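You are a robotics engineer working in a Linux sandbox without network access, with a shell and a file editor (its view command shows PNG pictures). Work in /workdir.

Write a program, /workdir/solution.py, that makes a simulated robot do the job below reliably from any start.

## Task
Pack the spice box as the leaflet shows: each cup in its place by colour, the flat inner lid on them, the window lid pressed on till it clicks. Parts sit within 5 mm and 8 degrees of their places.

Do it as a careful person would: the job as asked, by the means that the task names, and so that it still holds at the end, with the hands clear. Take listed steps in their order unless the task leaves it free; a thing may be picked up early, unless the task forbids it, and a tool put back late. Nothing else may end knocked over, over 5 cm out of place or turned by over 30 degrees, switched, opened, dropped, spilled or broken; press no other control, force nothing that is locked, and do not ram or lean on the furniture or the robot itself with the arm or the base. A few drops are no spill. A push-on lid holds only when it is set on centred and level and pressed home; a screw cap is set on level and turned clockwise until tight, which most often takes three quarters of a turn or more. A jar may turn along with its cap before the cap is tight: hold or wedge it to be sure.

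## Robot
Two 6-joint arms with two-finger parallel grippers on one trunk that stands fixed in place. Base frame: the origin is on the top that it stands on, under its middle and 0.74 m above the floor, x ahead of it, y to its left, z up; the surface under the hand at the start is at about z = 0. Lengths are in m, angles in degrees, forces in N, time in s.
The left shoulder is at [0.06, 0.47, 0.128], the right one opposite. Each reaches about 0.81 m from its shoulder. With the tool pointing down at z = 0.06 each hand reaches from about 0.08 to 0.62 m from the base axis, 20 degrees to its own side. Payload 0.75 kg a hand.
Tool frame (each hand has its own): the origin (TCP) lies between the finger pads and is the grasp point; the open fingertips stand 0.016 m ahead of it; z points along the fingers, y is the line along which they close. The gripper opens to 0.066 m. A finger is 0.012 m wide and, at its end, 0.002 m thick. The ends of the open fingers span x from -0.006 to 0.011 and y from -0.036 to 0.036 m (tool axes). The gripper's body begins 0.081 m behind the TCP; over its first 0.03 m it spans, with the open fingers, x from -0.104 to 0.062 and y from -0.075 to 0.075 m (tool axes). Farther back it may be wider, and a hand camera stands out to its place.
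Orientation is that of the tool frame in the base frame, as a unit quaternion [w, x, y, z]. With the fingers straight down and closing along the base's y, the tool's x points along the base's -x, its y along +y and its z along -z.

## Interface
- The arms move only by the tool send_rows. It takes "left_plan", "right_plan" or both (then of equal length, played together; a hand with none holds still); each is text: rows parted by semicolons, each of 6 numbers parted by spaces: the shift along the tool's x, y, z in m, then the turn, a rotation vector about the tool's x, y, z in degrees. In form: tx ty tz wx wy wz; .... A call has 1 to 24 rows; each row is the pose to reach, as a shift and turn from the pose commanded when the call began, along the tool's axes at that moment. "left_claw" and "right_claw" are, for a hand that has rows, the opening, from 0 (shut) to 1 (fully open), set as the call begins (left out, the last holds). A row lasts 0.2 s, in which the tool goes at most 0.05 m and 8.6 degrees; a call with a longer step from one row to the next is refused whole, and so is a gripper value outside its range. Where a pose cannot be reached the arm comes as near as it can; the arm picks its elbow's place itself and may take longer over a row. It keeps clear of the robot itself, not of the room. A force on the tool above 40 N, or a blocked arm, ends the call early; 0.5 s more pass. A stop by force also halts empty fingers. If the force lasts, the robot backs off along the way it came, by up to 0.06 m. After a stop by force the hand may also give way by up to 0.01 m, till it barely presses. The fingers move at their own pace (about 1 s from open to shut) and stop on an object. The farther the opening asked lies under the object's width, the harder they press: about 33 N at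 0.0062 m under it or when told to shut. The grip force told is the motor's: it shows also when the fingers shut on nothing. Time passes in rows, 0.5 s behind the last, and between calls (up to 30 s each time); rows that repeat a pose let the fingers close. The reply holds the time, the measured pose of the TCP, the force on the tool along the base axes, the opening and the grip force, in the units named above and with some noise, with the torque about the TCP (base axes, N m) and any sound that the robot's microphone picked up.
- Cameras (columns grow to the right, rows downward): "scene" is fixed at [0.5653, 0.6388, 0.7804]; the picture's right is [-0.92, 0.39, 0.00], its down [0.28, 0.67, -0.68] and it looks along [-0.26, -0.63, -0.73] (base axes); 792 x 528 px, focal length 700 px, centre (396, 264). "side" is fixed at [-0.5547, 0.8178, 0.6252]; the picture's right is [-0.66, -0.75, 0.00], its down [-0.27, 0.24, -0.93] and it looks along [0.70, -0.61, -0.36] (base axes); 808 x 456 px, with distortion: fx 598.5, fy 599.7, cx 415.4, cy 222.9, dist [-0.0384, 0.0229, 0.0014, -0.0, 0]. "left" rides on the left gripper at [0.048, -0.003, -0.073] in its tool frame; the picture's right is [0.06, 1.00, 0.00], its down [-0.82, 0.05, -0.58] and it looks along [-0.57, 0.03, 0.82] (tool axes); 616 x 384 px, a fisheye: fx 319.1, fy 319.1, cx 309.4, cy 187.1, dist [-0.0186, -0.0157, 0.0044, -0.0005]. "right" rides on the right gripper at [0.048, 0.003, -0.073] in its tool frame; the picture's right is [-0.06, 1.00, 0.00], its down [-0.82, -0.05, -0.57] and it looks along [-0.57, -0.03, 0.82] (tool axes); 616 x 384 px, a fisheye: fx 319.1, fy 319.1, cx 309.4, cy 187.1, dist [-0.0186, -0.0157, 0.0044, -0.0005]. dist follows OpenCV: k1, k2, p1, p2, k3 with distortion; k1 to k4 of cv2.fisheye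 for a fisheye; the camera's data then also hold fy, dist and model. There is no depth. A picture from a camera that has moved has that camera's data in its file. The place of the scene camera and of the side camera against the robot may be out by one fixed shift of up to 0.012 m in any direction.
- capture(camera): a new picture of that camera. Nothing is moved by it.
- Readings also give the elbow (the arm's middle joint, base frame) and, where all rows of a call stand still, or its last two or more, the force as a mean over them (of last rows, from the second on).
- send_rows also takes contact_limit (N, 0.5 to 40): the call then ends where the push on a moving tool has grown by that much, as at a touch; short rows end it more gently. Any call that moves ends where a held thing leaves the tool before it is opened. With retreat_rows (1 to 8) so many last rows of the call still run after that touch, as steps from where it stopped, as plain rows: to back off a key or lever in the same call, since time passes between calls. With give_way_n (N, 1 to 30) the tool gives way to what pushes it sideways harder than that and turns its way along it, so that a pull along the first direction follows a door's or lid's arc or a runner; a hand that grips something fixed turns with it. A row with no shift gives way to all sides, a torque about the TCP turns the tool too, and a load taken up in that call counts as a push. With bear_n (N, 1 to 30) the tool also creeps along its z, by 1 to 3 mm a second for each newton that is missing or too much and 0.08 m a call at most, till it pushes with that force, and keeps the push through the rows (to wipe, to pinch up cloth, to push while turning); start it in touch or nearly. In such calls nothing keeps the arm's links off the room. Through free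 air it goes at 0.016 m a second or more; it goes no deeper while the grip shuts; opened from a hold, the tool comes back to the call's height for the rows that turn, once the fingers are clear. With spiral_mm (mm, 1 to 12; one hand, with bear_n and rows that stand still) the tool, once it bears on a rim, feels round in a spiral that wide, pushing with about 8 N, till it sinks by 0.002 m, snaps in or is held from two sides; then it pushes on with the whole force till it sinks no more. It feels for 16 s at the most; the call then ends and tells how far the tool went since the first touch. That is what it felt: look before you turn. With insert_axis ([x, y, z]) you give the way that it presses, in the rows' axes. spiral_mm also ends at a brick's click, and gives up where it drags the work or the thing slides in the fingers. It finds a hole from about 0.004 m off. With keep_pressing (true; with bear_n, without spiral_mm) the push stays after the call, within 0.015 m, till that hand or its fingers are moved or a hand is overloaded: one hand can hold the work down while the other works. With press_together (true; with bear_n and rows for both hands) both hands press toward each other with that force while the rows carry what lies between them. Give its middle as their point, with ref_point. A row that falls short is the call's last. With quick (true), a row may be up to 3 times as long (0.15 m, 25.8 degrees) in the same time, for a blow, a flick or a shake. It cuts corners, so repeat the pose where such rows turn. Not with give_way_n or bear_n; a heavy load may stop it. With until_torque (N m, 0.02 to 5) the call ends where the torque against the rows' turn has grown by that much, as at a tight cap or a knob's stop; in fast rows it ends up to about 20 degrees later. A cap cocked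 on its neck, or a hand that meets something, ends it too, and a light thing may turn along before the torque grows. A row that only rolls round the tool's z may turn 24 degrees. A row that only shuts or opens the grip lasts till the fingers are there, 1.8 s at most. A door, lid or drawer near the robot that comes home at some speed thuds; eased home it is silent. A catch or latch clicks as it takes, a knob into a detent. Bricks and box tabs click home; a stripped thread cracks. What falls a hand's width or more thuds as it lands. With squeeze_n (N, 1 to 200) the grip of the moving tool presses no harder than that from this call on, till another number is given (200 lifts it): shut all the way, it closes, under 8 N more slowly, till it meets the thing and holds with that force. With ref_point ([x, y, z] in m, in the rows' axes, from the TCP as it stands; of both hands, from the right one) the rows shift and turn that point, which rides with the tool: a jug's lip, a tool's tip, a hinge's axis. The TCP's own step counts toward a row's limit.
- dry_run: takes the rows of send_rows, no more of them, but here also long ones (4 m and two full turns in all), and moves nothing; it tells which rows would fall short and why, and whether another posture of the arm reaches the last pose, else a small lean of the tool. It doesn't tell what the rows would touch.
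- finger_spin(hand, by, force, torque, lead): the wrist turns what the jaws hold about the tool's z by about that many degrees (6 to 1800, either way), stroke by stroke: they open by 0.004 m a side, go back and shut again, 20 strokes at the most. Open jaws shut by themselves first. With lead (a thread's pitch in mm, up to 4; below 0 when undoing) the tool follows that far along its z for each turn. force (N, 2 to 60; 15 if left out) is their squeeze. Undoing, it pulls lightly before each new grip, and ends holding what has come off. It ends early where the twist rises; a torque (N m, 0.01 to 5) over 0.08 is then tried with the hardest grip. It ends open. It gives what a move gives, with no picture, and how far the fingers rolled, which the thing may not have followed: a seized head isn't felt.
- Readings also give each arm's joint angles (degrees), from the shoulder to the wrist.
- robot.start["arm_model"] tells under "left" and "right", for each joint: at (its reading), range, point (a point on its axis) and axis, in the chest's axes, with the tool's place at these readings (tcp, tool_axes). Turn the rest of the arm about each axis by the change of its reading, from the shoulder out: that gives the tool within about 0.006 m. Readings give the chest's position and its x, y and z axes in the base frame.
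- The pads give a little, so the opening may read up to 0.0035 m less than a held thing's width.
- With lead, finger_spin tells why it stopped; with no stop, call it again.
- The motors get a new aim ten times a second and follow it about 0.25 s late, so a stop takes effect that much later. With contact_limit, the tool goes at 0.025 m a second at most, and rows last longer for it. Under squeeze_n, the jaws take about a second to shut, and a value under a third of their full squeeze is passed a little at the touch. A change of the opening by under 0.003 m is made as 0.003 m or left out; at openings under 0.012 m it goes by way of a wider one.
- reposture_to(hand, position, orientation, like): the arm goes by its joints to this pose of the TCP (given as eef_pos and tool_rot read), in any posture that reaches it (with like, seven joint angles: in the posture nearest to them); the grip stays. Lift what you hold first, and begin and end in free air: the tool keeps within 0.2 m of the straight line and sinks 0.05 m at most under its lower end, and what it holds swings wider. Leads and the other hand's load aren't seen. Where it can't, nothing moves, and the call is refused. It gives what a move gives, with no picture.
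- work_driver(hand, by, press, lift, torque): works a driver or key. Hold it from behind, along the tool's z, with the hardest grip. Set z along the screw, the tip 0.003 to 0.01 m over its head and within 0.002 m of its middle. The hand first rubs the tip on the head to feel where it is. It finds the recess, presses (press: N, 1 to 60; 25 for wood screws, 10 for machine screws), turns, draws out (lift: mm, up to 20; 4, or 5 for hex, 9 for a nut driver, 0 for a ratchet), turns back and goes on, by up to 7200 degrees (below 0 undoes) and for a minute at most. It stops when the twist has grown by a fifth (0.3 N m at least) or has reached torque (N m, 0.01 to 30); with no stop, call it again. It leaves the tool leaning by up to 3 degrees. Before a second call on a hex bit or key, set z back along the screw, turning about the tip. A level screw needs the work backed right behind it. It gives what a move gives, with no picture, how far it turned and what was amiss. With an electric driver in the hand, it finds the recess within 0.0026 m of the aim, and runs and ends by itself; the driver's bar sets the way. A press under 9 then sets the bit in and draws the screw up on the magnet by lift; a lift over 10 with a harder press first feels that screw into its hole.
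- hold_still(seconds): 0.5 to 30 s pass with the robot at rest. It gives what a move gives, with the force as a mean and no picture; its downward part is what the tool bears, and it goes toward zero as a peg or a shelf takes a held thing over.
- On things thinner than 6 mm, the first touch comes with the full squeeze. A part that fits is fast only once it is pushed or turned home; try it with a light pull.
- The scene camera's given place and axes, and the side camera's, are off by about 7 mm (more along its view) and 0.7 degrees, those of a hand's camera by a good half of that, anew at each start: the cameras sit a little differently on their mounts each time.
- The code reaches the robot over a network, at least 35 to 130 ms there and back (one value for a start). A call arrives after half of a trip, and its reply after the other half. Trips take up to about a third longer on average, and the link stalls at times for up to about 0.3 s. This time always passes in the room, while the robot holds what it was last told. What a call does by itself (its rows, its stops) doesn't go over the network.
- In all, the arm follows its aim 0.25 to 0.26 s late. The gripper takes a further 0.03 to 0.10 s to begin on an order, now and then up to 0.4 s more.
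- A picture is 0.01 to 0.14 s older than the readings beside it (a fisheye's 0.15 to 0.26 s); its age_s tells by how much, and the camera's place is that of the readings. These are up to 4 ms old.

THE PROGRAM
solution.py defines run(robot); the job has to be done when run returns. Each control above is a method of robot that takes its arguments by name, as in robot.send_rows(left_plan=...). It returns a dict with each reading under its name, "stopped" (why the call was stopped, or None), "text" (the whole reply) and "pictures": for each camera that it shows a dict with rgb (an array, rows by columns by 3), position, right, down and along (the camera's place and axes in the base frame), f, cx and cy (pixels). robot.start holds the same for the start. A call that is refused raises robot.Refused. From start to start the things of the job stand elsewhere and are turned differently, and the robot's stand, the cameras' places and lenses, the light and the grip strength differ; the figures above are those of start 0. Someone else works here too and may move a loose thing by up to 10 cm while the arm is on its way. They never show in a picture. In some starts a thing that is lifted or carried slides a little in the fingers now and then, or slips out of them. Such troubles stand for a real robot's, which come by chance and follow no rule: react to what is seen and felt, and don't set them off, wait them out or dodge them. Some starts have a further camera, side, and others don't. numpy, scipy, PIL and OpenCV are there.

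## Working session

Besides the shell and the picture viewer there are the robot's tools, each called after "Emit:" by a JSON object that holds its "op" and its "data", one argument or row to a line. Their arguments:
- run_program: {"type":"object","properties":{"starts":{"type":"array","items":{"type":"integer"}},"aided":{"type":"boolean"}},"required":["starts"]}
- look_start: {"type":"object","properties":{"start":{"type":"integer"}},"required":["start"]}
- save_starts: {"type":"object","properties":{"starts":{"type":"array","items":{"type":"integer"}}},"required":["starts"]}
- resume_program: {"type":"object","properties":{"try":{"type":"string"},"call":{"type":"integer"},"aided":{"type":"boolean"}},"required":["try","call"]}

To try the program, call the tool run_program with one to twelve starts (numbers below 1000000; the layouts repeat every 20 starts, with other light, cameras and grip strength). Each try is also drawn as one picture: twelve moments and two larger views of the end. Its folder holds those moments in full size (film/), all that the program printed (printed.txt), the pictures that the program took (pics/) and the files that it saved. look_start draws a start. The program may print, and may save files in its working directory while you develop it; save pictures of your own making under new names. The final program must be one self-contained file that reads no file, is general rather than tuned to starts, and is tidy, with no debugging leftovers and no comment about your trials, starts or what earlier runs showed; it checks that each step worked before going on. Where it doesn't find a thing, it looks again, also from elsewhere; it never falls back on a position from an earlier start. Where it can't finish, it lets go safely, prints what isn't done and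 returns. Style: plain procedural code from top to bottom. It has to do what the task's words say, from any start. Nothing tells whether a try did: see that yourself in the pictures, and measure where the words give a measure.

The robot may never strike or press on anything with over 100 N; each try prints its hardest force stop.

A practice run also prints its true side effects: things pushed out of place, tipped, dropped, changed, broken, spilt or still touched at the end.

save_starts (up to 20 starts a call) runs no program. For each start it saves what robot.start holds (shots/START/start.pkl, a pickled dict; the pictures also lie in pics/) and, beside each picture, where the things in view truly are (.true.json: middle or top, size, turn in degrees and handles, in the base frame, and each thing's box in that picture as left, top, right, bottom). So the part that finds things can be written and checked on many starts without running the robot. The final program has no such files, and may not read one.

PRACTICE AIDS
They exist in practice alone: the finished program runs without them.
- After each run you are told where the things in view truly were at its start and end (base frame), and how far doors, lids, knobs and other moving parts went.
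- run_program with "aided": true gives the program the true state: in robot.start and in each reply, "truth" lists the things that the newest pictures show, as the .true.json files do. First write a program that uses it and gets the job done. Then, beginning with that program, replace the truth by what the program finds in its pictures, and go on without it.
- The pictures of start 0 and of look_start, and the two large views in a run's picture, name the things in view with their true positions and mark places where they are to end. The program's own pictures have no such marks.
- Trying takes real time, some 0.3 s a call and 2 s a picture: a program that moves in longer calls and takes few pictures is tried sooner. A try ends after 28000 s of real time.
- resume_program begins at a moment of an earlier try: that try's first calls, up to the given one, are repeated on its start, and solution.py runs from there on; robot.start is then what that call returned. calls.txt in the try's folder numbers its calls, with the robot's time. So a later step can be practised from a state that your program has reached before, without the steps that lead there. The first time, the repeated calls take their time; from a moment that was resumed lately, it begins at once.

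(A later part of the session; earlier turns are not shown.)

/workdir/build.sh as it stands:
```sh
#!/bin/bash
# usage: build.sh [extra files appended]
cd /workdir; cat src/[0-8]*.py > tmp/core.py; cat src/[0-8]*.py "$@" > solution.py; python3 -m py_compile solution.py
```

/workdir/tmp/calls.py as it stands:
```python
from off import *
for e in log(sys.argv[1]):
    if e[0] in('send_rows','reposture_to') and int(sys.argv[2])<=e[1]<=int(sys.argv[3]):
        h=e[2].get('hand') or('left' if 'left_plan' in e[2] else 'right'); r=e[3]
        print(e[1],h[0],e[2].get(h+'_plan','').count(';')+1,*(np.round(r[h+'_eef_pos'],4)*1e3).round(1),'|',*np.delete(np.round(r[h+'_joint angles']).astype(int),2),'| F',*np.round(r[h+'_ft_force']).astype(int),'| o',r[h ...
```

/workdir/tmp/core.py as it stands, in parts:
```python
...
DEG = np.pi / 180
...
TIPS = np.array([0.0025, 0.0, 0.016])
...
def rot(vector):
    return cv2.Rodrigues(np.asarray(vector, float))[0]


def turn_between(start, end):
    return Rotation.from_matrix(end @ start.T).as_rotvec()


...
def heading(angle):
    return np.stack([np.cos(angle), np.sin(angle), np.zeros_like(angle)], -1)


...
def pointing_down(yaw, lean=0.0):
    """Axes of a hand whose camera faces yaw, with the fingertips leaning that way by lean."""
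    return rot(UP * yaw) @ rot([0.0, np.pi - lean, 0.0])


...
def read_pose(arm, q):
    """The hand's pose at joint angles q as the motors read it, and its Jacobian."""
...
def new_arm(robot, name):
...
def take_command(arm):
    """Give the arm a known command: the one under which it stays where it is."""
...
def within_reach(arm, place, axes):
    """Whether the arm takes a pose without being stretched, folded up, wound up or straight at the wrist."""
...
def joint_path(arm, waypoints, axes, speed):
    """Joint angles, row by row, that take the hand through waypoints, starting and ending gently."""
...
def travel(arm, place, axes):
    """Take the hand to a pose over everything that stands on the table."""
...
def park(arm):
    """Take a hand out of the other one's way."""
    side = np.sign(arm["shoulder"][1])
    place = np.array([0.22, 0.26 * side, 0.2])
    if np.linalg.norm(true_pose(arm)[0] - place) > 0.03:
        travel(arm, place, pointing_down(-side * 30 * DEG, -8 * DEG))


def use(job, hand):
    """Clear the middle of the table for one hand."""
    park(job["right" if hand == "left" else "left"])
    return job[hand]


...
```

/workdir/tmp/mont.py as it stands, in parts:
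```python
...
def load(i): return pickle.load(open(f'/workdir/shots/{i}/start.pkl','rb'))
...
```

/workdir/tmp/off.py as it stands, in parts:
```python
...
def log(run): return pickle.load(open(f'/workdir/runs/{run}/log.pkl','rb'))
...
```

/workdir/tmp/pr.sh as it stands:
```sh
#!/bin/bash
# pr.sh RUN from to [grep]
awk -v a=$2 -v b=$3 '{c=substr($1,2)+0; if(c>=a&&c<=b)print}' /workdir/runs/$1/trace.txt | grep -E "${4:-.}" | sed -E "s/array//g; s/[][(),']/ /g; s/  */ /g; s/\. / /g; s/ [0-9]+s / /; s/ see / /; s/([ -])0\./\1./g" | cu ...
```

Emit:
{"op": "run_program", "data": {
  "starts": [9,22,23,24,25,26],
  "aided": true
}}

```text
start 9: the program ran to its end; ended at 1654 s after 940 calls; force stops 0; side effects: none; picture: runs/015_start9/film.png
truly, at the start (base frame, m): spice box middle [0.271, -0.116, 0.024], turned -86.0 degrees; turmeric cup middle [0.241, 0.056, 0.022], turned 94.0 degrees; chilli powder cup middle [0.307, 0.204, 0.022], turned 94.0 degrees; cardamom cup middle [0.394, 0.067, 0.022], turned 94.0 degrees; urad dal cup middle [0.234, 0.151, 0.022], turned 94.0 degrees; mustard seed cup middle [0.394, 0.273, 0.022], turned -167.0 degrees; masoor dal cup middle [0.314, 0.109, 0.022], turned 94.0 degrees; cumin cup middle [0.227, 0.246, 0.022], turned 94.0 degrees; flat inner lid middle [0.482, -0.595, 0.016], turned 63.0 degrees; window lid middle [0.324, -0.352, 0.033], turned 91.0 degrees; spice cup tray middle [0.309, 0.156, 0.006], turned -86.0 degrees; spice box leaflet middle [0.572, -0.005, 0.133], turned -91.0 degrees; lid board middle [0.382, -0.428, 0.004], turned -89.0 degrees; blue napkin middle [0.292, 0.419, 0.014], its own corners [[0.314, 0.45, 0.001], [0.368, 0.398, 0.002], [0.34, 0.367, 0.009],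 [0.2, 0.501, 0.001]], 33% lying open
truly, at the end (base frame, m): spice box middle [0.272, -0.111, 0.024], turned -87.0 degrees; turmeric cup middle [0.273, -0.111, 0.021], turned -25.0 degrees; chilli powder cup middle [0.331, -0.112, 0.021], turned 46.0 degrees; cardamom cup middle [0.297, -0.162, 0.021], turned -164.0 degrees; urad dal cup middle [0.239, -0.16, 0.021], turned 74.0 degrees; mustard seed cup middle [0.214, -0.103, 0.021], turned 149.0 degrees; masoor dal cup middle [0.25, -0.057, 0.021], turned -6.0 degrees; cumin cup middle [0.306, -0.061, 0.021], turned -49.0 degrees; flat inner lid middle [0.272, -0.111, 0.047], turned 88.0 degrees; window lid middle [0.272, -0.111, 0.062], turned 101.0 degrees; spice cup tray middle [0.309, 0.157, 0.006], turned -86.0 degrees; blue napkin middle [0.292, 0.419, 0.014], its own corners [[0.314, 0.45, 0.001], [0.368, 0.398, 0.002], [0.34, 0.367, 0.009], [0.2, 0.501, 0.001]], 33% lying open; lid board middle [0.382, -0.428, 0.004], turned -89.0 degrees; spice box leaflet middle [0.572, -0.005, 0.133], turned -91.0 degrees
The spice box is packed and its window lid has clicked home.
59:DROP chi; 64:off chilli; 127:DROP car; 154:t4; 221:DROP cum; 226:off cardamom; 248:t178; 314:t87; 370:slip; 409:DROP ura; 436:t88; 490:slip; 493:!take mas l; 608:off urad; 638:off cardamom; 684:DROP tur; 713:t63; 722:slip; 723:!tip_upward tur r; 748:t179; 784:t87; 850:DROP inn; 851:!lay_on_box r; 877:t19; 932:snap | cpu 256

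start 22: the program ran to its end; ended at 2063 s after 1137 calls; force stops 1, the hardest at 43 N; side effects: none; picture: runs/015_start22/film.png
truly, at the start (base frame, m): spice box middle [0.325, -0.021, 0.024], turned -179.0 degrees; turmeric cup middle [0.22, 0.155, 0.022], turned 90.0 degrees; chilli powder cup middle [0.297, 0.298, 0.022], turned 90.0 degrees; cardamom cup middle [0.373, 0.155, 0.022], turned 90.0 degrees; urad dal cup middle [0.22, 0.25, 0.022], turned 90.0 degrees; mustard seed cup middle [0.387, 0.345, 0.022], turned 86.0 degrees; masoor dal cup middle [0.297, 0.202, 0.022], turned 90.0 degrees; cumin cup middle [0.22, 0.345, 0.022], turned 90.0 degrees; flat inner lid middle [0.468, -0.476, 0.016], turned -144.0 degrees; window lid middle [0.28, -0.244, 0.033], turned 92.0 degrees; spice cup tray middle [0.295, 0.25, 0.006], turned -90.0 degrees; lid board middle [0.342, -0.318, 0.004], turned -88.0 degrees; spice box leaflet middle [0.57, 0.09, 0.133], turned -90.0 degrees; folded red t-shirt middle [0.112, -0.669, 0.031], turned -89.0 degrees; folded teal t-shirt middle [0.115, -0.665, 0.01], turned -91.0 degrees; blue napkin middle [0.293, 0.519, 0.014], its own corners [[0.314, 0.549, 0.001], [0.368, 0.497, 0.002], [0.34, 0.467, 0.009], [0.201, 0.601, 0.001]], 33% lying open
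truly, at the end (base frame, m): spice box middle [0.322, -0.014, 0.024], turned 179.0 degrees; turmeric cup middle [0.201, 0.176, 0.031], turned 164.0 degrees; chilli powder cup middle [0.38, -0.021, 0.021], turned 54.0 degrees; cardamom cup middle [0.348, -0.066, 0.021], turned -14.0 degrees; urad dal cup middle [0.289, -0.061, 0.021], turned -177.0 degrees; mustard seed cup middle [0.153, 0.017, 0.018], turned -1.0 degrees; masoor dal cup middle [0.103, -0.052, 0.018], turned 25.0 degrees; cumin cup middle [0.356, 0.034, 0.021], turned 99.0 degrees; flat inner lid middle [0.468, -0.476, 0.016], turned -144.0 degrees; window lid middle [0.28, -0.244, 0.033], turned 92.0 degrees; spice cup tray middle [0.297, 0.251, 0.006], turned -89.0 degrees; lid board middle [0.342, -0.318, 0.004], turned -88.0 degrees; blue napkin middle [0.293, 0.519, 0.014], its own corners [[0.314, 0.549, 0.001], [0.368, 0.497, 0.002], [0.34, 0.467, 0.009], [0.201, 0.601, 0.001]], 33% lying open; spice box leaflet middle [0.57, 0.09, 0.133], turned -90.0 degrees
Stopped: the masoor cup could not be stood in its place.
Not in place: turmeric cup, mustard cup, masoor cup, inner lid, window lid
89:DROP car; 222:DROP ura; 282:DROP mas; 331:DROP mus; 357:t86; 396:t83; 442:t87; 484:t84; 543:t179; 589:t179; 639:t86; 676: the force on the tool passed ; 705:t85; 773:!check_held r; 773:!stand_in_box r; 776:!check_held r; 786:off masoor; 803:!take mas r; 856:off cumin,masoor,urad; 898:off masoor,urad; 937:off masoor; 982:off masoor; 1026:off masoor; 1046:!follow_box ; 1046:!stand_in_box r; 1072:!take mas r; 1082:!take mas r; 1092:!take mas r; 1102:!take mas r; 1112:!take mas r; 1122:!take mas r; 1132:!take mas r | cpu 248

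start 23: the program ran to its end; ended at 1900 s after 820 calls; force stops 6, the hardest at 59 N; side effects: none; picture: runs/015_start23/film.png
truly, at the start (base frame, m): spice box middle [0.283, -0.064, 0.024], turned 175.0 degrees; turmeric cup middle [0.248, 0.117, 0.022], turned 86.0 degrees; chilli powder cup middle [0.336, 0.253, 0.022], turned 86.0 degrees; cardamom cup middle [0.401, 0.105, 0.022], turned 86.0 degrees; urad dal cup middle [0.256, 0.212, 0.022], turned 86.0 degrees; mustard seed cup middle [0.416, 0.294, 0.022], turned 86.0 degrees; masoor dal cup middle [0.329, 0.158, 0.022], turned 86.0 degrees; cumin cup middle [0.263, 0.306, 0.022], turned 86.0 degrees; flat inner lid middle [0.443, -0.507, 0.016], turned 6.0 degrees; window lid middle [0.317, -0.289, 0.033], turned 90.0 degrees; spice cup tray middle [0.331, 0.206, 0.006], turned -94.0 degrees; lid board middle [0.375, -0.365, 0.004], turned -90.0 degrees; spice box leaflet middle [0.618, 0.056, 0.133], turned -90.0 degrees; blue napkin middle [0.342, 0.469, 0.014], its own corners [[0.364, 0.5, 0.001], [0.417, 0.448, 0.002], [0.39, 0.417, 0.009], [0.25, 0.551, 0.001]], 33% lying open
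truly, at the end (base frame, m): spice box middle [0.285, -0.066, 0.024], turned 176.0 degrees; turmeric cup middle [0.199, 0.186, 0.022], turned 72.0 degrees; chilli powder cup middle [0.343, -0.064, 0.021], turned 55.0 degrees; cardamom cup middle [0.315, -0.114, 0.021], turned -12.0 degrees; urad dal cup middle [0.224, 0.258, 0.022], turned 76.0 degrees; mustard seed cup middle [0.395, 0.313, 0.022], turned 76.0 degrees; masoor dal cup middle [0.287, 0.196, 0.022], turned 76.0 degrees; cumin cup middle [0.126, -0.057, 0.027], turned -123.0 degrees; flat inner lid middle [0.443, -0.507, 0.016], turned 6.0 degrees; window lid middle [0.317, -0.289, 0.033], turned 90.0 degrees; spice cup tray middle [0.296, 0.24, 0.006], turned -104.0 degrees; blue napkin middle [0.344, 0.474, 0.014], its own corners [[0.365, 0.5, 0.001], [0.421, 0.453, 0.005], [0.393, 0.426, 0.012], [0.25, 0.552, 0.001]], 32% lying open; spice box leaflet middle [0.618, 0.056, 0.133], turned -90.0 degrees
Stopped: it found no way there; nothing moved.
Not in place: turmeric cup, urad cup, mustard cup, masoor cup, cumin cup, inner lid, window lid
27:!take chi l; 42:DROP chi; 110:DROP car; 138:t12; 223:DROP cum; 252:t88; 296:t87; 338:t89; 383:t125; 383:!find_askew cum; 406:t87; 449:t88; 492:t88; 536:t87; 586:t87; 640:t89; 693:t18; 693:!find_askew cum; 724:t85; 738:: the force on the tool passed; 739:e on the tool passed its limit; 784:t120; 784:!find_askew cum; 789:: the force on the tool passed; 790:e on the tool passed its limit; 793:: the arm was blocked; the com; 794:e on the tool passed its limit; 816: the force on the tool passed  | cpu 383

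start 24: the program ran to its end; ended at 1129 s after 706 calls; force stops 0; side effects: none; picture: runs/015_start24/film.png
truly, at the start (base frame, m): spice box middle [0.275, -0.02, 0.024], turned -90.0 degrees; turmeric cup middle [0.223, 0.145, 0.022], turned 90.0 degrees; chilli powder cup middle [0.3, 0.274, 0.022], turned 90.0 degrees; cardamom cup middle [0.376, 0.146, 0.022], turned 90.0 degrees; urad dal cup middle [0.222, 0.24, 0.022], turned 90.0 degrees; mustard seed cup middle [0.352, 0.354, 0.022], turned -18.0 degrees; masoor dal cup middle [0.3, 0.192, 0.022], turned 90.0 degrees; cumin cup middle [0.222, 0.335, 0.022], turned 90.0 degrees; flat inner lid middle [0.421, -0.451, 0.016], turned 96.0 degrees; window lid middle [0.282, -0.244, 0.033], turned 91.0 degrees; spice cup tray middle [0.297, 0.241, 0.006], turned -90.0 degrees; spice box leaflet middle [0.57, 0.098, 0.133], turned -90.0 degrees; lid board middle [0.342, -0.319, 0.004], turned -89.0 degrees; folded red t-shirt middle [0.112, -0.669, 0.031], turned -89.0 degrees; folded teal t-shirt middle [0.115, -0.665, 0.01], turned -91.0 degrees; blue napkin middle [0.293, 0.519, 0.014], its own corners [[0.314, 0.549, 0.001], [0.368, 0.497, 0.002], [0.34, 0.467, 0.009], [0.201, 0.601, 0.001]], 33% lying open
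truly, at the end (base frame, m): spice box middle [0.277, -0.017, 0.024], turned -90.0 degrees; turmeric cup middle [0.277, -0.017, 0.021], turned 54.0 degrees; chilli powder cup middle [0.336, -0.018, 0.021], turned 42.0 degrees; cardamom cup middle [0.307, -0.068, 0.021], turned 75.0 degrees; urad dal cup middle [0.25, -0.069, 0.021], turned 107.0 degrees; mustard seed cup middle [0.218, -0.017, 0.021], turned -104.0 degrees; masoor dal cup middle [0.248, 0.034, 0.021], turned 12.0 degrees; cumin cup middle [0.305, 0.033, 0.021], turned 148.0 degrees; flat inner lid middle [0.278, -0.016, 0.047], turned 116.0 degrees; window lid middle [0.277, -0.017, 0.062], turned 97.0 degrees; spice cup tray middle [0.297, 0.241, 0.006], turned -90.0 degrees; lid board middle [0.342, -0.319, 0.004], turned -89.0 degrees; blue napkin middle [0.293, 0.519, 0.014], its own corners [[0.314, 0.549, 0.001], [0.368, 0.497, 0.002], [0.34, 0.467, 0.009], [0.201, 0.601, 0.001]], 33% lying open; spice box leaflet middle [0.57, 0.098, 0.133], turned -90.0 degrees
The spice box is packed and its window lid has clicked home.
56:DROP chi; 61:off chilli; 105:DROP car; 176:DROP cum; 181:off cumin; 273:DROP mas; 357:DROP mus; 383:t85; 461:DROP tur; 488:t87; 553:DROP inn; 554:!lay_on_box r; 580:t9; 641:DROP win; 642:!lay_on_box r; 668:t13; 698:snap | cpu 150

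start 25: the program ran to its end; ended at 1597 s after 793 calls; force stops 0; side effects: none; picture: runs/015_start25/film.png
truly, at the start (base frame, m): spice box middle [0.305, -0.121, 0.024], turned -5.0 degrees; turmeric cup middle [0.234, 0.066, 0.022], turned 89.0 degrees; chilli powder cup middle [0.314, 0.207, 0.022], turned 89.0 degrees; cardamom cup middle [0.391, 0.047, 0.022], turned -170.0 degrees; urad dal cup middle [0.218, 0.164, 0.022], turned -63.0 degrees; mustard seed cup middle [0.391, 0.253, 0.022], turned 89.0 degrees; masoor dal cup middle [0.312, 0.111, 0.022], turned 89.0 degrees; cumin cup middle [0.228, 0.247, 0.022], turned 177.0 degrees; flat inner lid middle [0.376, -0.589, 0.016], turned 171.0 degrees; window lid middle [0.336, -0.368, 0.033], turned -177.0 degrees; spice cup tray middle [0.311, 0.159, 0.006], turned -91.0 degrees; spice box leaflet middle [0.572, 0.021, 0.133], turned -90.0 degrees; lid board middle [0.355, -0.439, 0.004], turned -93.0 degrees; blue napkin middle [0.292, 0.419, 0.014], its own corners [[0.314, 0.45, 0.001], [0.368, 0.398, 0.002], [0.34, 0.367, 0.009], [0.2, 0.501, 0.001]], 33% lying open
truly, at the end (base frame, m): spice box middle [0.305, -0.12, 0.024], turned -5.0 degrees; turmeric cup middle [0.28, -0.069, 0.061], turned 3.0 degrees; chilli powder cup middle [0.363, -0.119, 0.021], turned 47.0 degrees; cardamom cup middle [0.336, -0.169, 0.021], turned 28.0 degrees; urad dal cup middle [0.278, -0.171, 0.021], turned -40.0 degrees; mustard seed cup middle [0.247, -0.121, 0.021], turned 52.0 degrees; masoor dal cup middle [0.279, -0.073, 0.021], turned -28.0 degrees; cumin cup middle [0.335, -0.07, 0.021], turned -57.0 degrees; flat inner lid middle [0.376, -0.589, 0.016],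 turned 171.0 degrees; window lid middle [0.336, -0.368, 0.033], turned -177.0 degrees; spice cup tray middle [0.311, 0.159, 0.006], turned -91.0 degrees; blue napkin middle [0.292, 0.419, 0.014], its own corners [[0.314, 0.45, 0.001], [0.368, 0.398, 0.002], [0.34, 0.367, 0.009], [0.2, 0.501, 0.001]], 33% lying open; lid board middle [0.355, -0.439, 0.004], turned -93.0 degrees; spice box leaflet middle [0.572, 0.021, 0.133], turned -90.0 degrees
Stopped: the masoor cup could not be stood in its place.
Not in place: turmeric cup, masoor cup, inner lid, window lid
62:DROP chi; 67:off chilli; 141:DROP car; 146:off cardamom; 210:DROP cum; 215:off cumin; 332:DROP mas; 381:DROP mus; 416:off masoor; 458:DROP tur; 493:t4; 501:!take mas r; 524:t3; 531:!take mas r; 554:t3; 562:!take mas r; 585:t4; 592:!take mas r; 615:t4; 622:!take mas r; 645:t2; 651:!take mas r; 674:t3; 680:!take mas r; 703:t3; 710:!take mas r; 733:t3; 739:!take mas r; 762:t2; 768:!take mas r; 791:t5 | cpu 317

start 26: the program ran to its end; ended at 1157 s after 718 calls; force stops 0; side effects: none; picture: runs/015_start26/film.png
truly, at the start (base frame, m): spice box middle [0.39, -0.067, 0.024], turned 177.0 degrees; turmeric cup middle [0.287, 0.107, 0.022], turned 94.0 degrees; chilli powder cup middle [0.355, 0.254, 0.022], turned 94.0 degrees; cardamom cup middle [0.44, 0.116, 0.022], turned 94.0 degrees; urad dal cup middle [0.281, 0.202, 0.022], turned 94.0 degrees; mustard seed cup middle [0.428, 0.306, 0.022], turned 94.0 degrees; masoor dal cup middle [0.361, 0.158, 0.022], turned 94.0 degrees; cumin cup middle [0.275, 0.296, 0.022], turned 94.0 degrees; flat inner lid middle [0.455, -0.455, 0.016], turned 86.0 degrees; window lid middle [0.341, -0.288, 0.033], turned 86.0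 degrees; spice cup tray middle [0.356, 0.206, 0.006], turned -86.0 degrees; spice box leaflet middle [0.617, 0.07, 0.133], turned -89.0 degrees; lid board middle [0.395, -0.368, 0.004], turned -94.0 degrees; blue napkin middle [0.343, 0.469, 0.014], its own corners [[0.364, 0.499, 0.001], [0.418, 0.447, 0.002], [0.39, 0.417, 0.009], [0.251, 0.551, 0.001]], 33% lying open
truly, at the end (base frame, m): spice box middle [0.39, -0.066, 0.024], turned 177.0 degrees; turmeric cup middle [0.391, -0.065, 0.021], turned 141.0 degrees; chilli powder cup middle [0.447, -0.066, 0.021], turned 85.0 degrees; cardamom cup middle [0.422, -0.116, 0.021], turned -41.0 degrees; urad dal cup middle [0.365, -0.117, 0.021], turned -168.0 degrees; mustard seed cup middle [0.331, -0.069, 0.021], turned -100.0 degrees; masoor dal cup middle [0.36, -0.015, 0.021], turned 96.0 degrees; cumin cup middle [0.421, -0.016, 0.021], turned 128.0 degrees; flat inner lid middle [0.39, -0.065, 0.047], turned 102.0 degrees; window lid middle [0.39, -0.066, 0.062], turned 95.0 degrees; spice cup tray middle [0.356, 0.207, 0.006], turned -87.0 degrees; lid board middle [0.395, -0.368, 0.004], turned -94.0 degrees; blue napkin middle [0.343, 0.469, 0.014], its own corners [[0.364, 0.499, 0.001], [0.418, 0.447, 0.002], [0.39, 0.417, 0.009], [0.251, 0.551, 0.001]], 33% lying open; spice box leaflet middle [0.617, 0.07, 0.133], turned -89.0 degrees
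The spice box is packed and its window lid has clicked home.
35:DROP chi; 61:t13; 145:DROP car; 150:off cardamom; 246:DROP ura; 274:t14; 318:DROP mas; 389:DROP mus; 416:t178; 453:t88; 496:off masoor; 539:DROP tur; 593:DROP inn; 594:!lay_on_box r; 620:t8; 661:!take win r; 676:DROP win; 677:!lay_on_box r; 710:snap | cpu 177
```

```bash
cd /workdir; cd tmp; ./pr.sh 015_start23 223 460 "POSE|turn_up|tip_up|EVENT"; python3 calls.py 015_start23 252 275
```

```text
 223 EVENT DROP cum
 245 POSE .27 .255 -.041 .03 tilt 87 az -37
 252 POSE .31 .254 -.041 .029 tilt 88 az -39
 252 EVENT t88
 252 >> turn_up cumin
 258 >> tip_upward cumin r
 288 POSE .24 .148 .027 .025 tilt 86 az 68
 296 POSE .27 .15 .028 .026 tilt 87 az 69
 296 EVENT t87
 296 >> turn_up cumin
 303 >> tip_upward cumin l
 331 POSE .26 .108 -.114 .023 tilt 88 az -30
 338 POSE .26 .107 -.114 .026 tilt 89 az -29
 338 EVENT t89
 338 >> turn_up cumin
 377 POSE .11 .322 -.242 .034 tilt 52 az -165
 383 POSE .11 .332 -.249 .037 tilt 125 az -33
 383 EVENT t125
 383 EVENT !find_askew cum
 400 POSE .24 .079 -.114 .026 tilt 89 az -20
 406 POSE .32 .08 -.115 .026 tilt 87 az -21
 406 EVENT t87
 406 >> turn_up cumin
 443 POSE .19 .088 -.095 .027 tilt 98 az 159
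 449 POSE .30 .085 -.094 .027 tilt 88 az -16
 449 EVENT t88
 449 >> turn_up cumin
253 r 24 257.3 -36.3 110.6 | 67 26 76 -4 79 18 | F 6 13 1 | o 0.0659  
254 r 3 257.3 -36.8 110.4 | 67 26 76 -4 79 19 | F 5 13 1 | o 0.061  
255 r 7 257.3 -37.4 79.6 | 67 28 79 -4 74 19 | F 0 -1 3 | o 0.061  
256 r 5 258.7 -38.1 62.2 | 67 29 81 -4 71 19 | F 1 2 4 | o 0.061  
257 r 6 258.4 -39.0 59.1 | 67 29 82 -4 71 19 | F 0 0 4 | o 0.0342  
258 r 11 259.3 -40.2 116.9 | 67 26 76 -4 80 18 | F 2 4 -5 | o 0.0342  
259 r 18 133.0 17.4 116.3 | 82 29 70 -2 82 -35 | F -2 -13 -3 | o 0.0342  
260 r 13 119.9 15.8 84.0 | 96 21 97 -43 53 1 | F 0 6 1 | o 0.0342  
261 r 15 117.1 13.0 68.5 | 94 23 96 -36 53 -4 | F -1 9 -1 | o 0.0342  
262 r 5 116.5 12.8 67.6 | 94 23 96 -36 53 -4 | F -2 11 -2 | o 0.0659  
263 r 24 119.1 17.0 121.3 | 87 23 80 -10 71 -29 | F 0 -11 -3 | o 0.0659  
264 r 7 117.5 14.3 140.1 | 87 23 76 -10 76 -30 | F 0 2 -4 | o 0.0659  
265 r 8 131.7 17.6 162.5 | 77 40 43 13 110 -39 | F -4 -15 -4 | o 0.0659  
266 r 23 120.9 28.6 174.4 | 77 53 18 20 125 -34 | F -3 -11 -3 | o 0.0659  
268 r 24 120.8 29.0 174.5 | 77 54 17 20 126 -34 | F -3 -9 -2 | o 0.0659  
269 r 24 112.8 18.4 182.2 | 78 36 47 14 106 60 | F -3 -16 -5 | o 0.0659  
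270 r 3 113.1 19.5 182.8 | 78 36 46 14 107 62 | F 1 8 5 | o 0.0659  
272 r 20 235.6 -3.9 167.8 | 70 45 33 -2 117 -21 | F 6 18 3 | o 0.0659  
274 r 24 235.0 7.7 175.2 | 70 52 17 -2 124 -26 | F -4 -9 -2 | o 0.0659  
275 r 4 237.5 4.5 163.1 | 70 52 22 -2 122 -23 | F 6 19 3 | o 0.0659  
```

```bash
cd /workdir/tmp; cat > turns.py <<'E'
from off import *
import glob,os,re
for d in sorted(sum([glob.glob(f'/workdir/runs/{a}*') for a in sys.argv[1:]],[])):
    T=open(d+'/trace.txt').read(); cs=[(int(c),n) for c,n in re.findall(r'\[(\d+) \d+s\] >> turn_up (\w+)',T)]
    if not cs: continue
    L=pickle.load(open(d+'/log.pkl','rb'))
    def tr(v,name):
        for n,t in v[5].items():
            if name in n and 'leaflet' not in n: return t
    for c,name in cs:
        V=[e for e in L if e[0]=='view']; v0=[v for v in V if v[1]<=c][-1]; v1=[v for v in V if v[1]>c][:2]
        if not v1: continue
        R=[e for e in L if e[0]=='send_rows' and c<e[1]<v1[0][1]]
        g=[e for e in R if 'squeeze_n' in e[2]]
        if not g: continue
        g=g[0]; h='left' if 'left_plan' in g[2] else 'right'
        k=[i for i,e in enumerate(R) if e[2].get(h+'_claw')==1.0 and e[1]>g[1]][0]; r=R[k-1][3]
        w,x,y,z=r[h+'_tool_rot']; A=Rotation.from_quat([x,y,z,w]).as_matrix()
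        a,b=tr(v0,name),tr(v1[-1],name)
        print(os.path.basename(d)[9:],c,name[:3],h[0],np.round(a['centre'],3),a['tilt'],'open %.1f %.1f'%(g[3][h+'_opening']*1e3,r[h+'_opening']*1e3),'rel',np.round(r[h+'_eef_pos'],3),'z',A[:,2].round(2),'y',A[:,1].round(2),'F',np.round(r[h+'_ft_force']).astype(int),'->',np.round(b['centre'],3),b['tilt'])
E
python3 turns.py 015 | sed -E 's/ +/ /g; s/([ -[])0\./\1./g'
```

```text
22 357 mus l [.336 .172 .031] 87 open 35.4 35.4 rel [.138 .027 .064] z [ .65 -.13 -.75] y [ .72 -.19 .66] F [0 3 0] -> [.176 .009 .027] 87
22 396 mus l [.176 .009 .027] 87 open .0 .0 rel [.166 .02 .064] z [ .01 .04 -1. ] y [ .97 -.24 -. ] F [0 0 2] -> [.208 .001 .027] 87
22 442 mus r [.208 .001 .027] 87 open 35.2 35.2 rel [.135 .003 .07 ] z [ .53 .23 -.81] y [-.77 -.28 -.58] F [0 1 3] -> [.172 .024 .027] 87
22 484 mus l [.172 .024 .027] 87 open 34.5 34.5 rel [.13 .019 .073] z [ .65 -.27 -.71] y [ .69 -.18 .7 ] F [1 8 1] -> [ .205 -.022 .018] 180
22 543 mus r [ .205 -.022 .018] 180 open .0 .0 rel [ .147 -.006 .068] z [ .3 -.15 -.94] y [-.14 -.98 .12] F [ 0 -8 0] -> [ .205 -.022 .018] 180
22 589 mus r [ .205 -.022 .018] 180 open 52.2 52.0 rel [ .146 -. .042] z [-.21 .73 -.65] y [-.97 -.21 .07] F [-1 -4 7] -> [.078 .006 .027] 87
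22 639 mus l [.078 .006 .027] 87 open 35.9 28.8 rel [.123 .116 .037] z [ .27 .21 -.94] y [ .75 -.66 .07] F [0 9 0] -> [.09 .106 .027] 86
22 705 mus l [.09 .106 .027] 86 open 31.1 3.6 rel [.139 .024 .036] z [-.59 -.49 -.64] y [ .35 .55 -.76] F [-2 10 15] -> [.128 .018 .018] 0
23 252 cum r [ .254 -.043 .03 ] 87 open 34.2 34.2 rel [.117 .013 .068] z [ .46 .25 -.85] y [-.75 -.41 -.52] F [-1 9 -1] -> [.15 .023 .027] 87
23 296 cum l [.15 .023 .027] 87 open 34.4 34.4 rel [.115 .025 .07 ] z [ .67 -.16 -.73] y [ .69 -.25 .68] F [1 3 1] -> [ .108 -.116 .027] 87
23 338 cum r [ .108 -.116 .027] 87 open .0 .0 rel [ .142 -.134 .05 ] z [ .1 -.1 -.99] y [-.94 .31 -.13] F [ 0 -4 0] -> [ .08 -.116 .027] 87
23 406 cum r [ .08 -.116 .027] 87 open .0 .0 rel [ .105 -.145 .042] z [ .07 -.12 -.99] y [-.94 .33 -.11] F [ 0 -1 1] -> [ .085 -.095 .027] 87
23 449 cum r [ .085 -.095 .027] 87 open .0 .0 rel [ .09 -.112 .044] z [ .07 -.08 -.99] y [-.95 .29 -.09] F [ 0 -4 -1] -> [ .098 -.05 .027] 87
23 492 cum r [ .098 -.05 .027] 87 open .0 .0 rel [ .079 -.062 .048] z [ .08 .27 -.96] y [-.95 .3 .01] F [ 0 -2 -1] -> [ .104 -.023 .027] 87
23 536 cum r [ .104 -.023 .027] 87 open .0 .0 rel [ .065 -.034 .078] z [-.04 .41 -.91] y [-.97 .2 .13] F [ 0 -1 2] -> [ .104 -.023 .027] 87
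23 586 cum r [ .104 -.023 .027] 87 open .0 .0 rel [ .064 -.032 .086] z [-.05 .44 -.9 ] y [-.97 .19 .15] F [0 1 3] -> [ .104 -.023 .027] 87
23 640 cum r [ .104 -.023 .027] 87 open .0 .0 rel [ .223 -.129 .07 ] z [ .2 .26 -.95] y [-.85 .53 -.03] F [ 1 6 -2] -> [ .104 -.023 .027] 87
23 724 cum r [ .104 -.023 .027] 87 open .0 .0 rel [ .031 -.075 .045] z [ .04 .34 -.94] y [-.97 .25 .05] F [ 1 -6 2] -> [ .104 -.023 .027] 87
24 383 mus l [.238 .188 .031] 86 open 34.7 34.7 rel [ .13 -.038 .054] z [-.36 -.69 -.63] y [ .3 .56 -.78] F [-1 3 7] -> [ .121 -.05 .018] 0
24 488 tur r [ .138 -.051 .027] 87 open 35.2 35.2 rel [ .129 -.082 .047] z [-.31 .69 -.65] y [-.25 .6 .76] F [ 1 -2 5] -> [ .121 -.071 .018] 0
26 416 mus r [ .213 -.045 .018] 180 open 52.0 51.7 rel [ .192 -.036 .039] z [ .7 .31 -.64] y [-.4 .91 -.01] F [-1 0 5] -> [ .209 -.029 .027] 87
26 453 mus r [ .209 -.029 .027] 87 open 34.2 34.2 rel [ .23 -.059 .044] z [-.24 .71 -.66] y [-.27 .6 .75] F [1 0 5] -> [ .226 -.051 .018] 0
9 279 cum r [ .091 -.044 .018] 180 open 51.5 51.3 rel [ .113 -.064 .042] z [ .44 .64 -.64] y [-.83 .55 -.02] F [-2 -2 9] -> [ .118 -.055 .027] 87
9 314 cum r [ .118 -.055 .027] 87 open 35.2 35.2 rel [ .134 -.072 .052] z [-.21 .74 -.64] y [-.19 .61 .77] F [-1 -1 6] -> [ .125 -.064 .018] 0
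9 436 ura r [ .128 -.069 .027] 87 open 35.2 35.0 rel [ .133 -.081 .05 ] z [-.23 .73 -.64] y [-.22 .6 .77] F [-2 -1 6] -> [ .119 -.065 .018] 0
9 713 tur r [ .258 -.002 .036] 64 open 4.9 .0 rel [ .135 -.071 .126] z [-. . -1.] y [-.36 .93 . ] F [1 1 1] -> [.257 .004 .092] 54
9 748 tur r [.257 .004 .092] 54 open 51.9 51.7 rel [ .111 -.073 .04 ] z [ .49 .58 -.64] y [-.77 .64 -.01] F [-1 0 6] -> [ .114 -.057 .027] 87
9 784 tur r [ .114 -.057 .027] 87 open 34.4 34.2 rel [ .137 -.08 .05 ] z [-.26 .72 -.64] y [-.24 .6 .77] F [-1 0 4] -> [ .13 -.074 .018] 0
```

```bash
cd /workdir; cd tmp; python3 - <<'E'
from off import *
for e in log('015_start23'):
    if e[0]=='send_rows' and e[1] in (260,261,539,540):
        print(e[1],{k:v for k,v in e[3].items() if not k.startswith(('left','right','chest','text'))}, [l for l in e[3]['text'].split('\n') if not l.startswith(('left','right','chest','truth'))])
E
python3 calls.py 015_start23 536 541;  python3 calls.py 015_start23 725 740; python3 calls.py 015_start22 640 648; python3 calls.py 015_start22 672 677
```

```text
260 {'stopped': None, 'time': 464.7} ['time: 464.7']
261 {'stopped': None, 'time': 467.3} ['time: 467.3']
539 {'stopped': None, 'time': 1214.7} ['time: 1214.7']
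540 {'stopped': None, 'time': 1217.3} ['time: 1217.3']
537 r 24 82.1 -76.6 96.6 | 85 0 119 6 39 2 | F 2 10 0 | o 0.0654  
538 r 3 82.4 -77.7 95.6 | 85 -1 120 5 38 4 | F 2 9 0 | o 0.0654  
539 r 3 82.4 -77.9 95.6 | 85 -1 120 5 38 5 | F 1 6 -2 | o 0.0615  
540 r 13 65.9 -35.5 78.9 | 87 7 115 8 33 5 | F 0 -4 1 | o 0.0615  
541 r 2 70.7 -42.8 76.4 | 87 7 115 4 36 8 | F 1 -7 -2 | o 0.0615  
725 r 9 10.4 -139.5 169.3 | 96 -14 118 4 60 -37 | F -1 3 -5 | o 0.0659  
726 r 24 -85.1 -107.3 110.6 | 114 -7 128 -8 25 38 | F 4 -6 0 | o 0.0659  
727 r 7 -71.0 -166.8 38.0 | 116 -4 139 -12 23 45 | F 1 1 4 | o 0.0659  
728 r 3 -71.5 -167.4 38.0 | 116 -4 139 -11 23 45 | F -2 2 2 | o 0.0609  
729 r 24 -141.8 -247.6 38.8 | 135 -10 145 -10 22 68 | F 1 -2 -4 | o 0.0609  
730 r 24 -26.8 -114.4 44.4 | 106 1 131 -10 25 34 | F 2 -6 0 | o 0.0609  
731 r 5 -23.1 -111.0 44.1 | 105 1 131 -10 25 34 | F 2 -6 1 | o 0.0609  
732 r 2 15.7 -120.2 45.8 | 99 -1 132 -8 28 22 | F -1 6 -4 | o 0.0609  
733 r 2 8.8 -116.1 42.0 | 100 0 132 -7 26 27 | F 2 -7 2 | o 0.0609  
734 r 2 9.7 -116.6 42.6 | 100 0 132 -8 27 27 | F 0 -6 0 | o 0.0609  
735 r 2 11.5 -115.3 42.5 | 100 0 132 -8 27 27 | F 2 -7 1 | o 0.0609  
736 r 2 13.2 -114.8 40.9 | 100 1 131 -8 27 26 | F 0 -8 0 | o 0.0609  
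737 r 2 14.9 -113.1 41.3 | 100 1 131 -9 27 26 | F 2 -8 -1 | o 0.0609  
738 r 24 -70.1 -178.3 25.1 | 116 -3 140 -7 23 43 | F 1 -1 4 | o 0.0608  stopped in row 13 (right hand): the force on the tool passed
739 r 1 -69.7 -176.0 25.5 | 116 -3 139 -8 23 47 | F 1 -1 3 | o 0.0613  stopped (right hand): the force on the tool passed its limit
740 r 14 29.8 -75.4 45.0 | 96 6 122 -7 32 27 | F 1 -8 0 | o 0.0638  
640 l 22 116.9 4.5 80.7 | 75 41 61 20 100 62 | F 1 -5 -3 | o 0.066  
641 l 3 116.7 4.5 81.0 | 75 41 61 20 100 62 | F 4 -11 -2 | o 0.061  
642 l 12 90.3 24.7 60.5 | 77 36 73 20 92 59 | F 4 -15 -2 | o 0.061  
643 l 2 113.4 16.3 68.3 | 74 38 68 21 95 61 | F -3 13 0 | o 0.061  
644 l 2 113.5 15.8 67.0 | 74 38 68 21 95 61 | F 1 -7 2 | o 0.061  
645 l 2 114.6 16.1 65.3 | 74 38 68 21 94 62 | F 1 -6 1 | o 0.061  
646 l 2 115.8 15.9 66.1 | 74 38 68 22 94 62 | F -1 2 -1 | o 0.061  
647 l 2 116.4 15.9 65.9 | 74 38 68 21 94 62 | F -1 4 -1 | o 0.061  
648 l 2 116.3 15.7 66.0 | 74 38 68 22 94 62 | F 1 -3 -1 | o 0.061  
672 l 24 120.8 114.6 38.3 | 89 18 106 -18 69 -175 | F -1 -2 1 | o 0.0658  
673 l 24 119.0 113.4 38.0 | 90 18 106 -18 69 -175 | F 0 -6 2 | o 0.0658  
674 l 24 117.5 113.9 37.8 | 90 18 106 -19 69 -175 | F 0 -5 1 | o 0.0658  
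675 l 24 116.9 114.1 37.0 | 90 18 107 -19 68 -175 | F 0 -6 1 | o 0.0658  
676 l 24 102.6 113.0 18.0 | 92 17 112 -18 59 -97 | F 0 5 -1 | o 0.0658  stopped in row 14 (left hand): the force on the tool passed 
677 l 1 75.9 123.4 20.0 | 97 11 121 -22 49 -87 | F -1 -9 -2 | o 0.0605  
```

View /workdir/runs/015_start23/film.png

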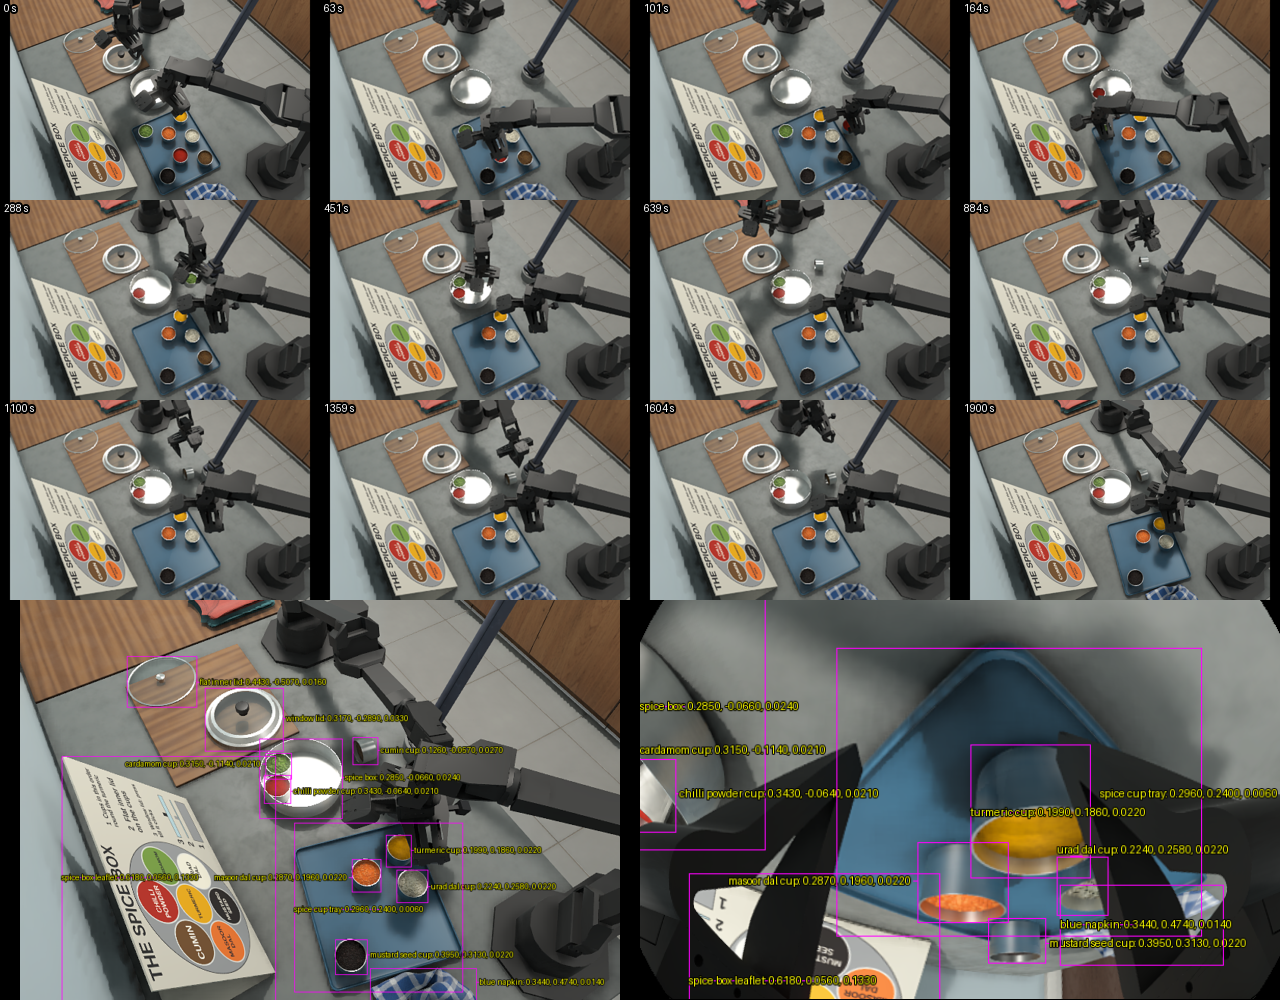

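```bash
cd /workdir; cd tmp; python3 - <<'E'
from off import *
import glob,os
A=[]
for d in sorted(glob.glob('/workdir/runs/01[0145]_*')):
    L=pickle.load(open(d+'/log.pkl','rb')); F=[e for e in L if e[0]=='follow']
    st={e[1] for e in L if e[0]=='reposture_to'}
    bad=[(e[1],e[2][0],int(e[8]),round(np.linalg.norm(e[9])*1e3),round(np.abs(e[6]-e[5][-1]).max()/DEG,1)) for e in F if e[1] not in st and (np.linalg.norm(e[9])>.007 or np.abs(e[6]-e[5][-1]).max()>1.3*DEG)]
    print(os.path.basename(d),len(F),len(bad),*[','.join(map(str,b)) for b in bad[:5]])
E
cat > exp_pole.py <<'E'


import pickle
def run(robot):
    job = {"left": new_arm(robot, "left"), "right": new_arm(robot, "right")}
    rng = np.random.default_rng(0); out = []
    for a in job.values(): take_command(a); park(a)
    for hand in ("right", "left"):
        arm = use(job, hand); side = np.sign(arm["shoulder"][1])
        travel(arm, np.array([.22, side * .08, .14]), pointing_down(-side * 30 * DEG))
        place, axes, _ = read_pose(arm, arm["command"]); n = 0
        while n < 450:
            to = np.array([rng.uniform(.02, .2), side * rng.uniform(-.1, .2), rng.choice([.03, .04, .12, .2])])
            ta = rot(heading(rng.uniform(0, 7)) * rng.choice([0, 12, 25, 50]) * DEG) @ pointing_down(rng.uniform(-np.pi, np.pi))
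            if not within_reach(arm, to, ta): continue
            path = joint_path(arm, [to], ta, .5); path = path[::-1][::max(1, len(path) // 4)][::-1]
            rows = []
            for q in path:
                t, tx, _ = read_pose(arm, q)
                rows.append(" ".join("%.5f" % v for v in np.r_[(t - tx @ TIPS - place + axes @ TIPS) @ axes, turn_between(axes, tx) @ axes / DEG]))
            try: r = robot.dry_run(**{hand + "_plan": "; ".join(rows)})
            except robot.Refused as e: print(e); continue
            out.append((hand, to, ta, path[-1], len(rows), {k: v for k, v in r.items() if k != "pictures"})); n += 1
    pickle.dump((out, {h: {k: v for k, v in a.items() if k != "robot"} for h, a in job.items()}), open("pole.pkl", "wb"))
E
cd ..; ./build.sh tmp/exp_pole.py
```

```text
010_start1 274 2 86,l,0,8,1.1 177,r,1,8,1.0
010_start2 286 0
011_start12 364 13 40,l,0,7,1.1 99,l,1,7,1.0 148,l,0,8,0.7 203,l,0,9,1.0 205,l,1,9,1.0
011_start13 270 5 43,l,0,9,0.8 45,l,1,10,0.7 250,l,0,7,1.0 252,l,1,8,0.7 306,l,1,8,0.8
011_start3 273 1 373,r,0,7,0.8
011_start4 279 9 100,l,0,8,1.0 102,l,1,7,1.0 153,l,0,8,1.1 155,l,1,8,0.8 204,l,0,9,1.2
011_start5 279 5 86,l,0,7,0.7 88,l,0,8,0.7 148,l,0,7,1.0 150,l,1,7,0.9 217,l,0,8,1.3
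011_start6 299 12 59,l,1,9,1.3 128,l,0,10,1.7 134,l,0,11,1.1 136,l,1,8,0.9 206,l,0,11,1.3
011_start8 49 0
011_start9 36 0
014_start7 482 8 53,r,0,8,0.9 55,r,0,7,0.9 382,l,0,7,0.9 424,r,0,7,0.8 602,r,1,6,1.8
014_start9 292 31 129,l,0,9,1.3 135,l,0,8,0.9 137,l,1,7,1.2 226,l,1,8,1.0 390,r,1,5,2.3
015_start22 710 326 75,r,1,6,1.4 366,l,1,6,6.0 367,l,0,18,12.2 369,l,0,26,11.8 370,l,1,26,11.0
015_start23 458 306 109,l,0,8,1.0 260,r,1,9,22.8 261,r,0,17,32.1 264,r,0,36,24.2 265,r,1,40,30.2
015_start24 393 9 87,r,1,7,0.7 160,l,0,8,0.9 162,l,1,8,0.6 228,l,0,9,0.7 230,l,1,8,0.7
015_start25 404 0
015_start26 390 12 79,l,0,9,0.9 81,l,1,9,0.8 106,r,0,7,0.6 123,l,0,7,0.8 129,l,0,8,0.7
015_start9 516 6 43,l,0,9,0.9 45,l,1,8,0.6 105,l,0,7,1.1 205,l,0,8,0.6 207,l,1,7,0.5
```

Emit:
{"op": "run_program", "data": {
  "starts": [23],
  "aided": true
}}

```text
start 23: the program ran to its end; ended at 113 s after 907 calls; force stops 0; side effects: none; picture: runs/016_start23/film.png
truly, at the start (base frame, m): spice box middle [0.283, -0.064, 0.024], turned 175.0 degrees; turmeric cup middle [0.248, 0.117, 0.022], turned 86.0 degrees; chilli powder cup middle [0.336, 0.253, 0.022], turned 86.0 degrees; cardamom cup middle [0.401, 0.105, 0.022], turned 86.0 degrees; urad dal cup middle [0.256, 0.212, 0.022], turned 86.0 degrees; mustard seed cup middle [0.416, 0.294, 0.022], turned 86.0 degrees; masoor dal cup middle [0.329, 0.158, 0.022], turned 86.0 degrees; cumin cup middle [0.263, 0.306, 0.022], turned 86.0 degrees; flat inner lid middle [0.443, -0.507, 0.016], turned 6.0 degrees; window lid middle [0.317, -0.289, 0.033], turned 90.0 degrees; spice cup tray middle [0.331, 0.206, 0.006], turned -94.0 degrees; lid board middle [0.375, -0.365, 0.004], turned -90.0 degrees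; spice box leaflet middle [0.618, 0.056, 0.133], turned -90.0 degrees; blue napkin middle [0.342, 0.469, 0.014], its own corners [[0.364, 0.5, 0.001], [0.417, 0.448, 0.002], [0.39, 0.417, 0.009], [0.25, 0.551, 0.001]], 33% lying open
truly, at the end (base frame, m): spice box middle [0.283, -0.064, 0.024], turned 175.0 degrees; turmeric cup middle [0.248, 0.117, 0.022], turned 86.0 degrees; chilli powder cup middle [0.336, 0.253, 0.022], turned 86.0 degrees; cardamom cup middle [0.401, 0.105, 0.022], turned 86.0 degrees; urad dal cup middle [0.256, 0.212, 0.022], turned 86.0 degrees; mustard seed cup middle [0.416, 0.294, 0.022], turned 86.0 degrees; masoor dal cup middle [0.329, 0.158, 0.022], turned 86.0 degrees; cumin cup middle [0.263, 0.306, 0.022], turned 86.0 degrees; flat inner lid middle [0.443, -0.507, 0.016], turned 6.0 degrees; window lid middle [0.317, -0.289, 0.033], turned 90.0 degrees; spice cup tray middle [0.331, 0.206, 0.006], turned -94.0 degrees; lid board middle [0.375, -0.365, 0.004], turned -90.0 degrees; spice box leaflet middle [0.618, 0.056, 0.133], turned -90.0 degrees; blue napkin middle [0.342, 0.469, 0.014], its own corners [[0.364, 0.5, 0.001], [0.417, 0.448, 0.002], [0.39, 0.417, 0.009], [0.25, 0.551, 0.001]], 33% lying open
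```

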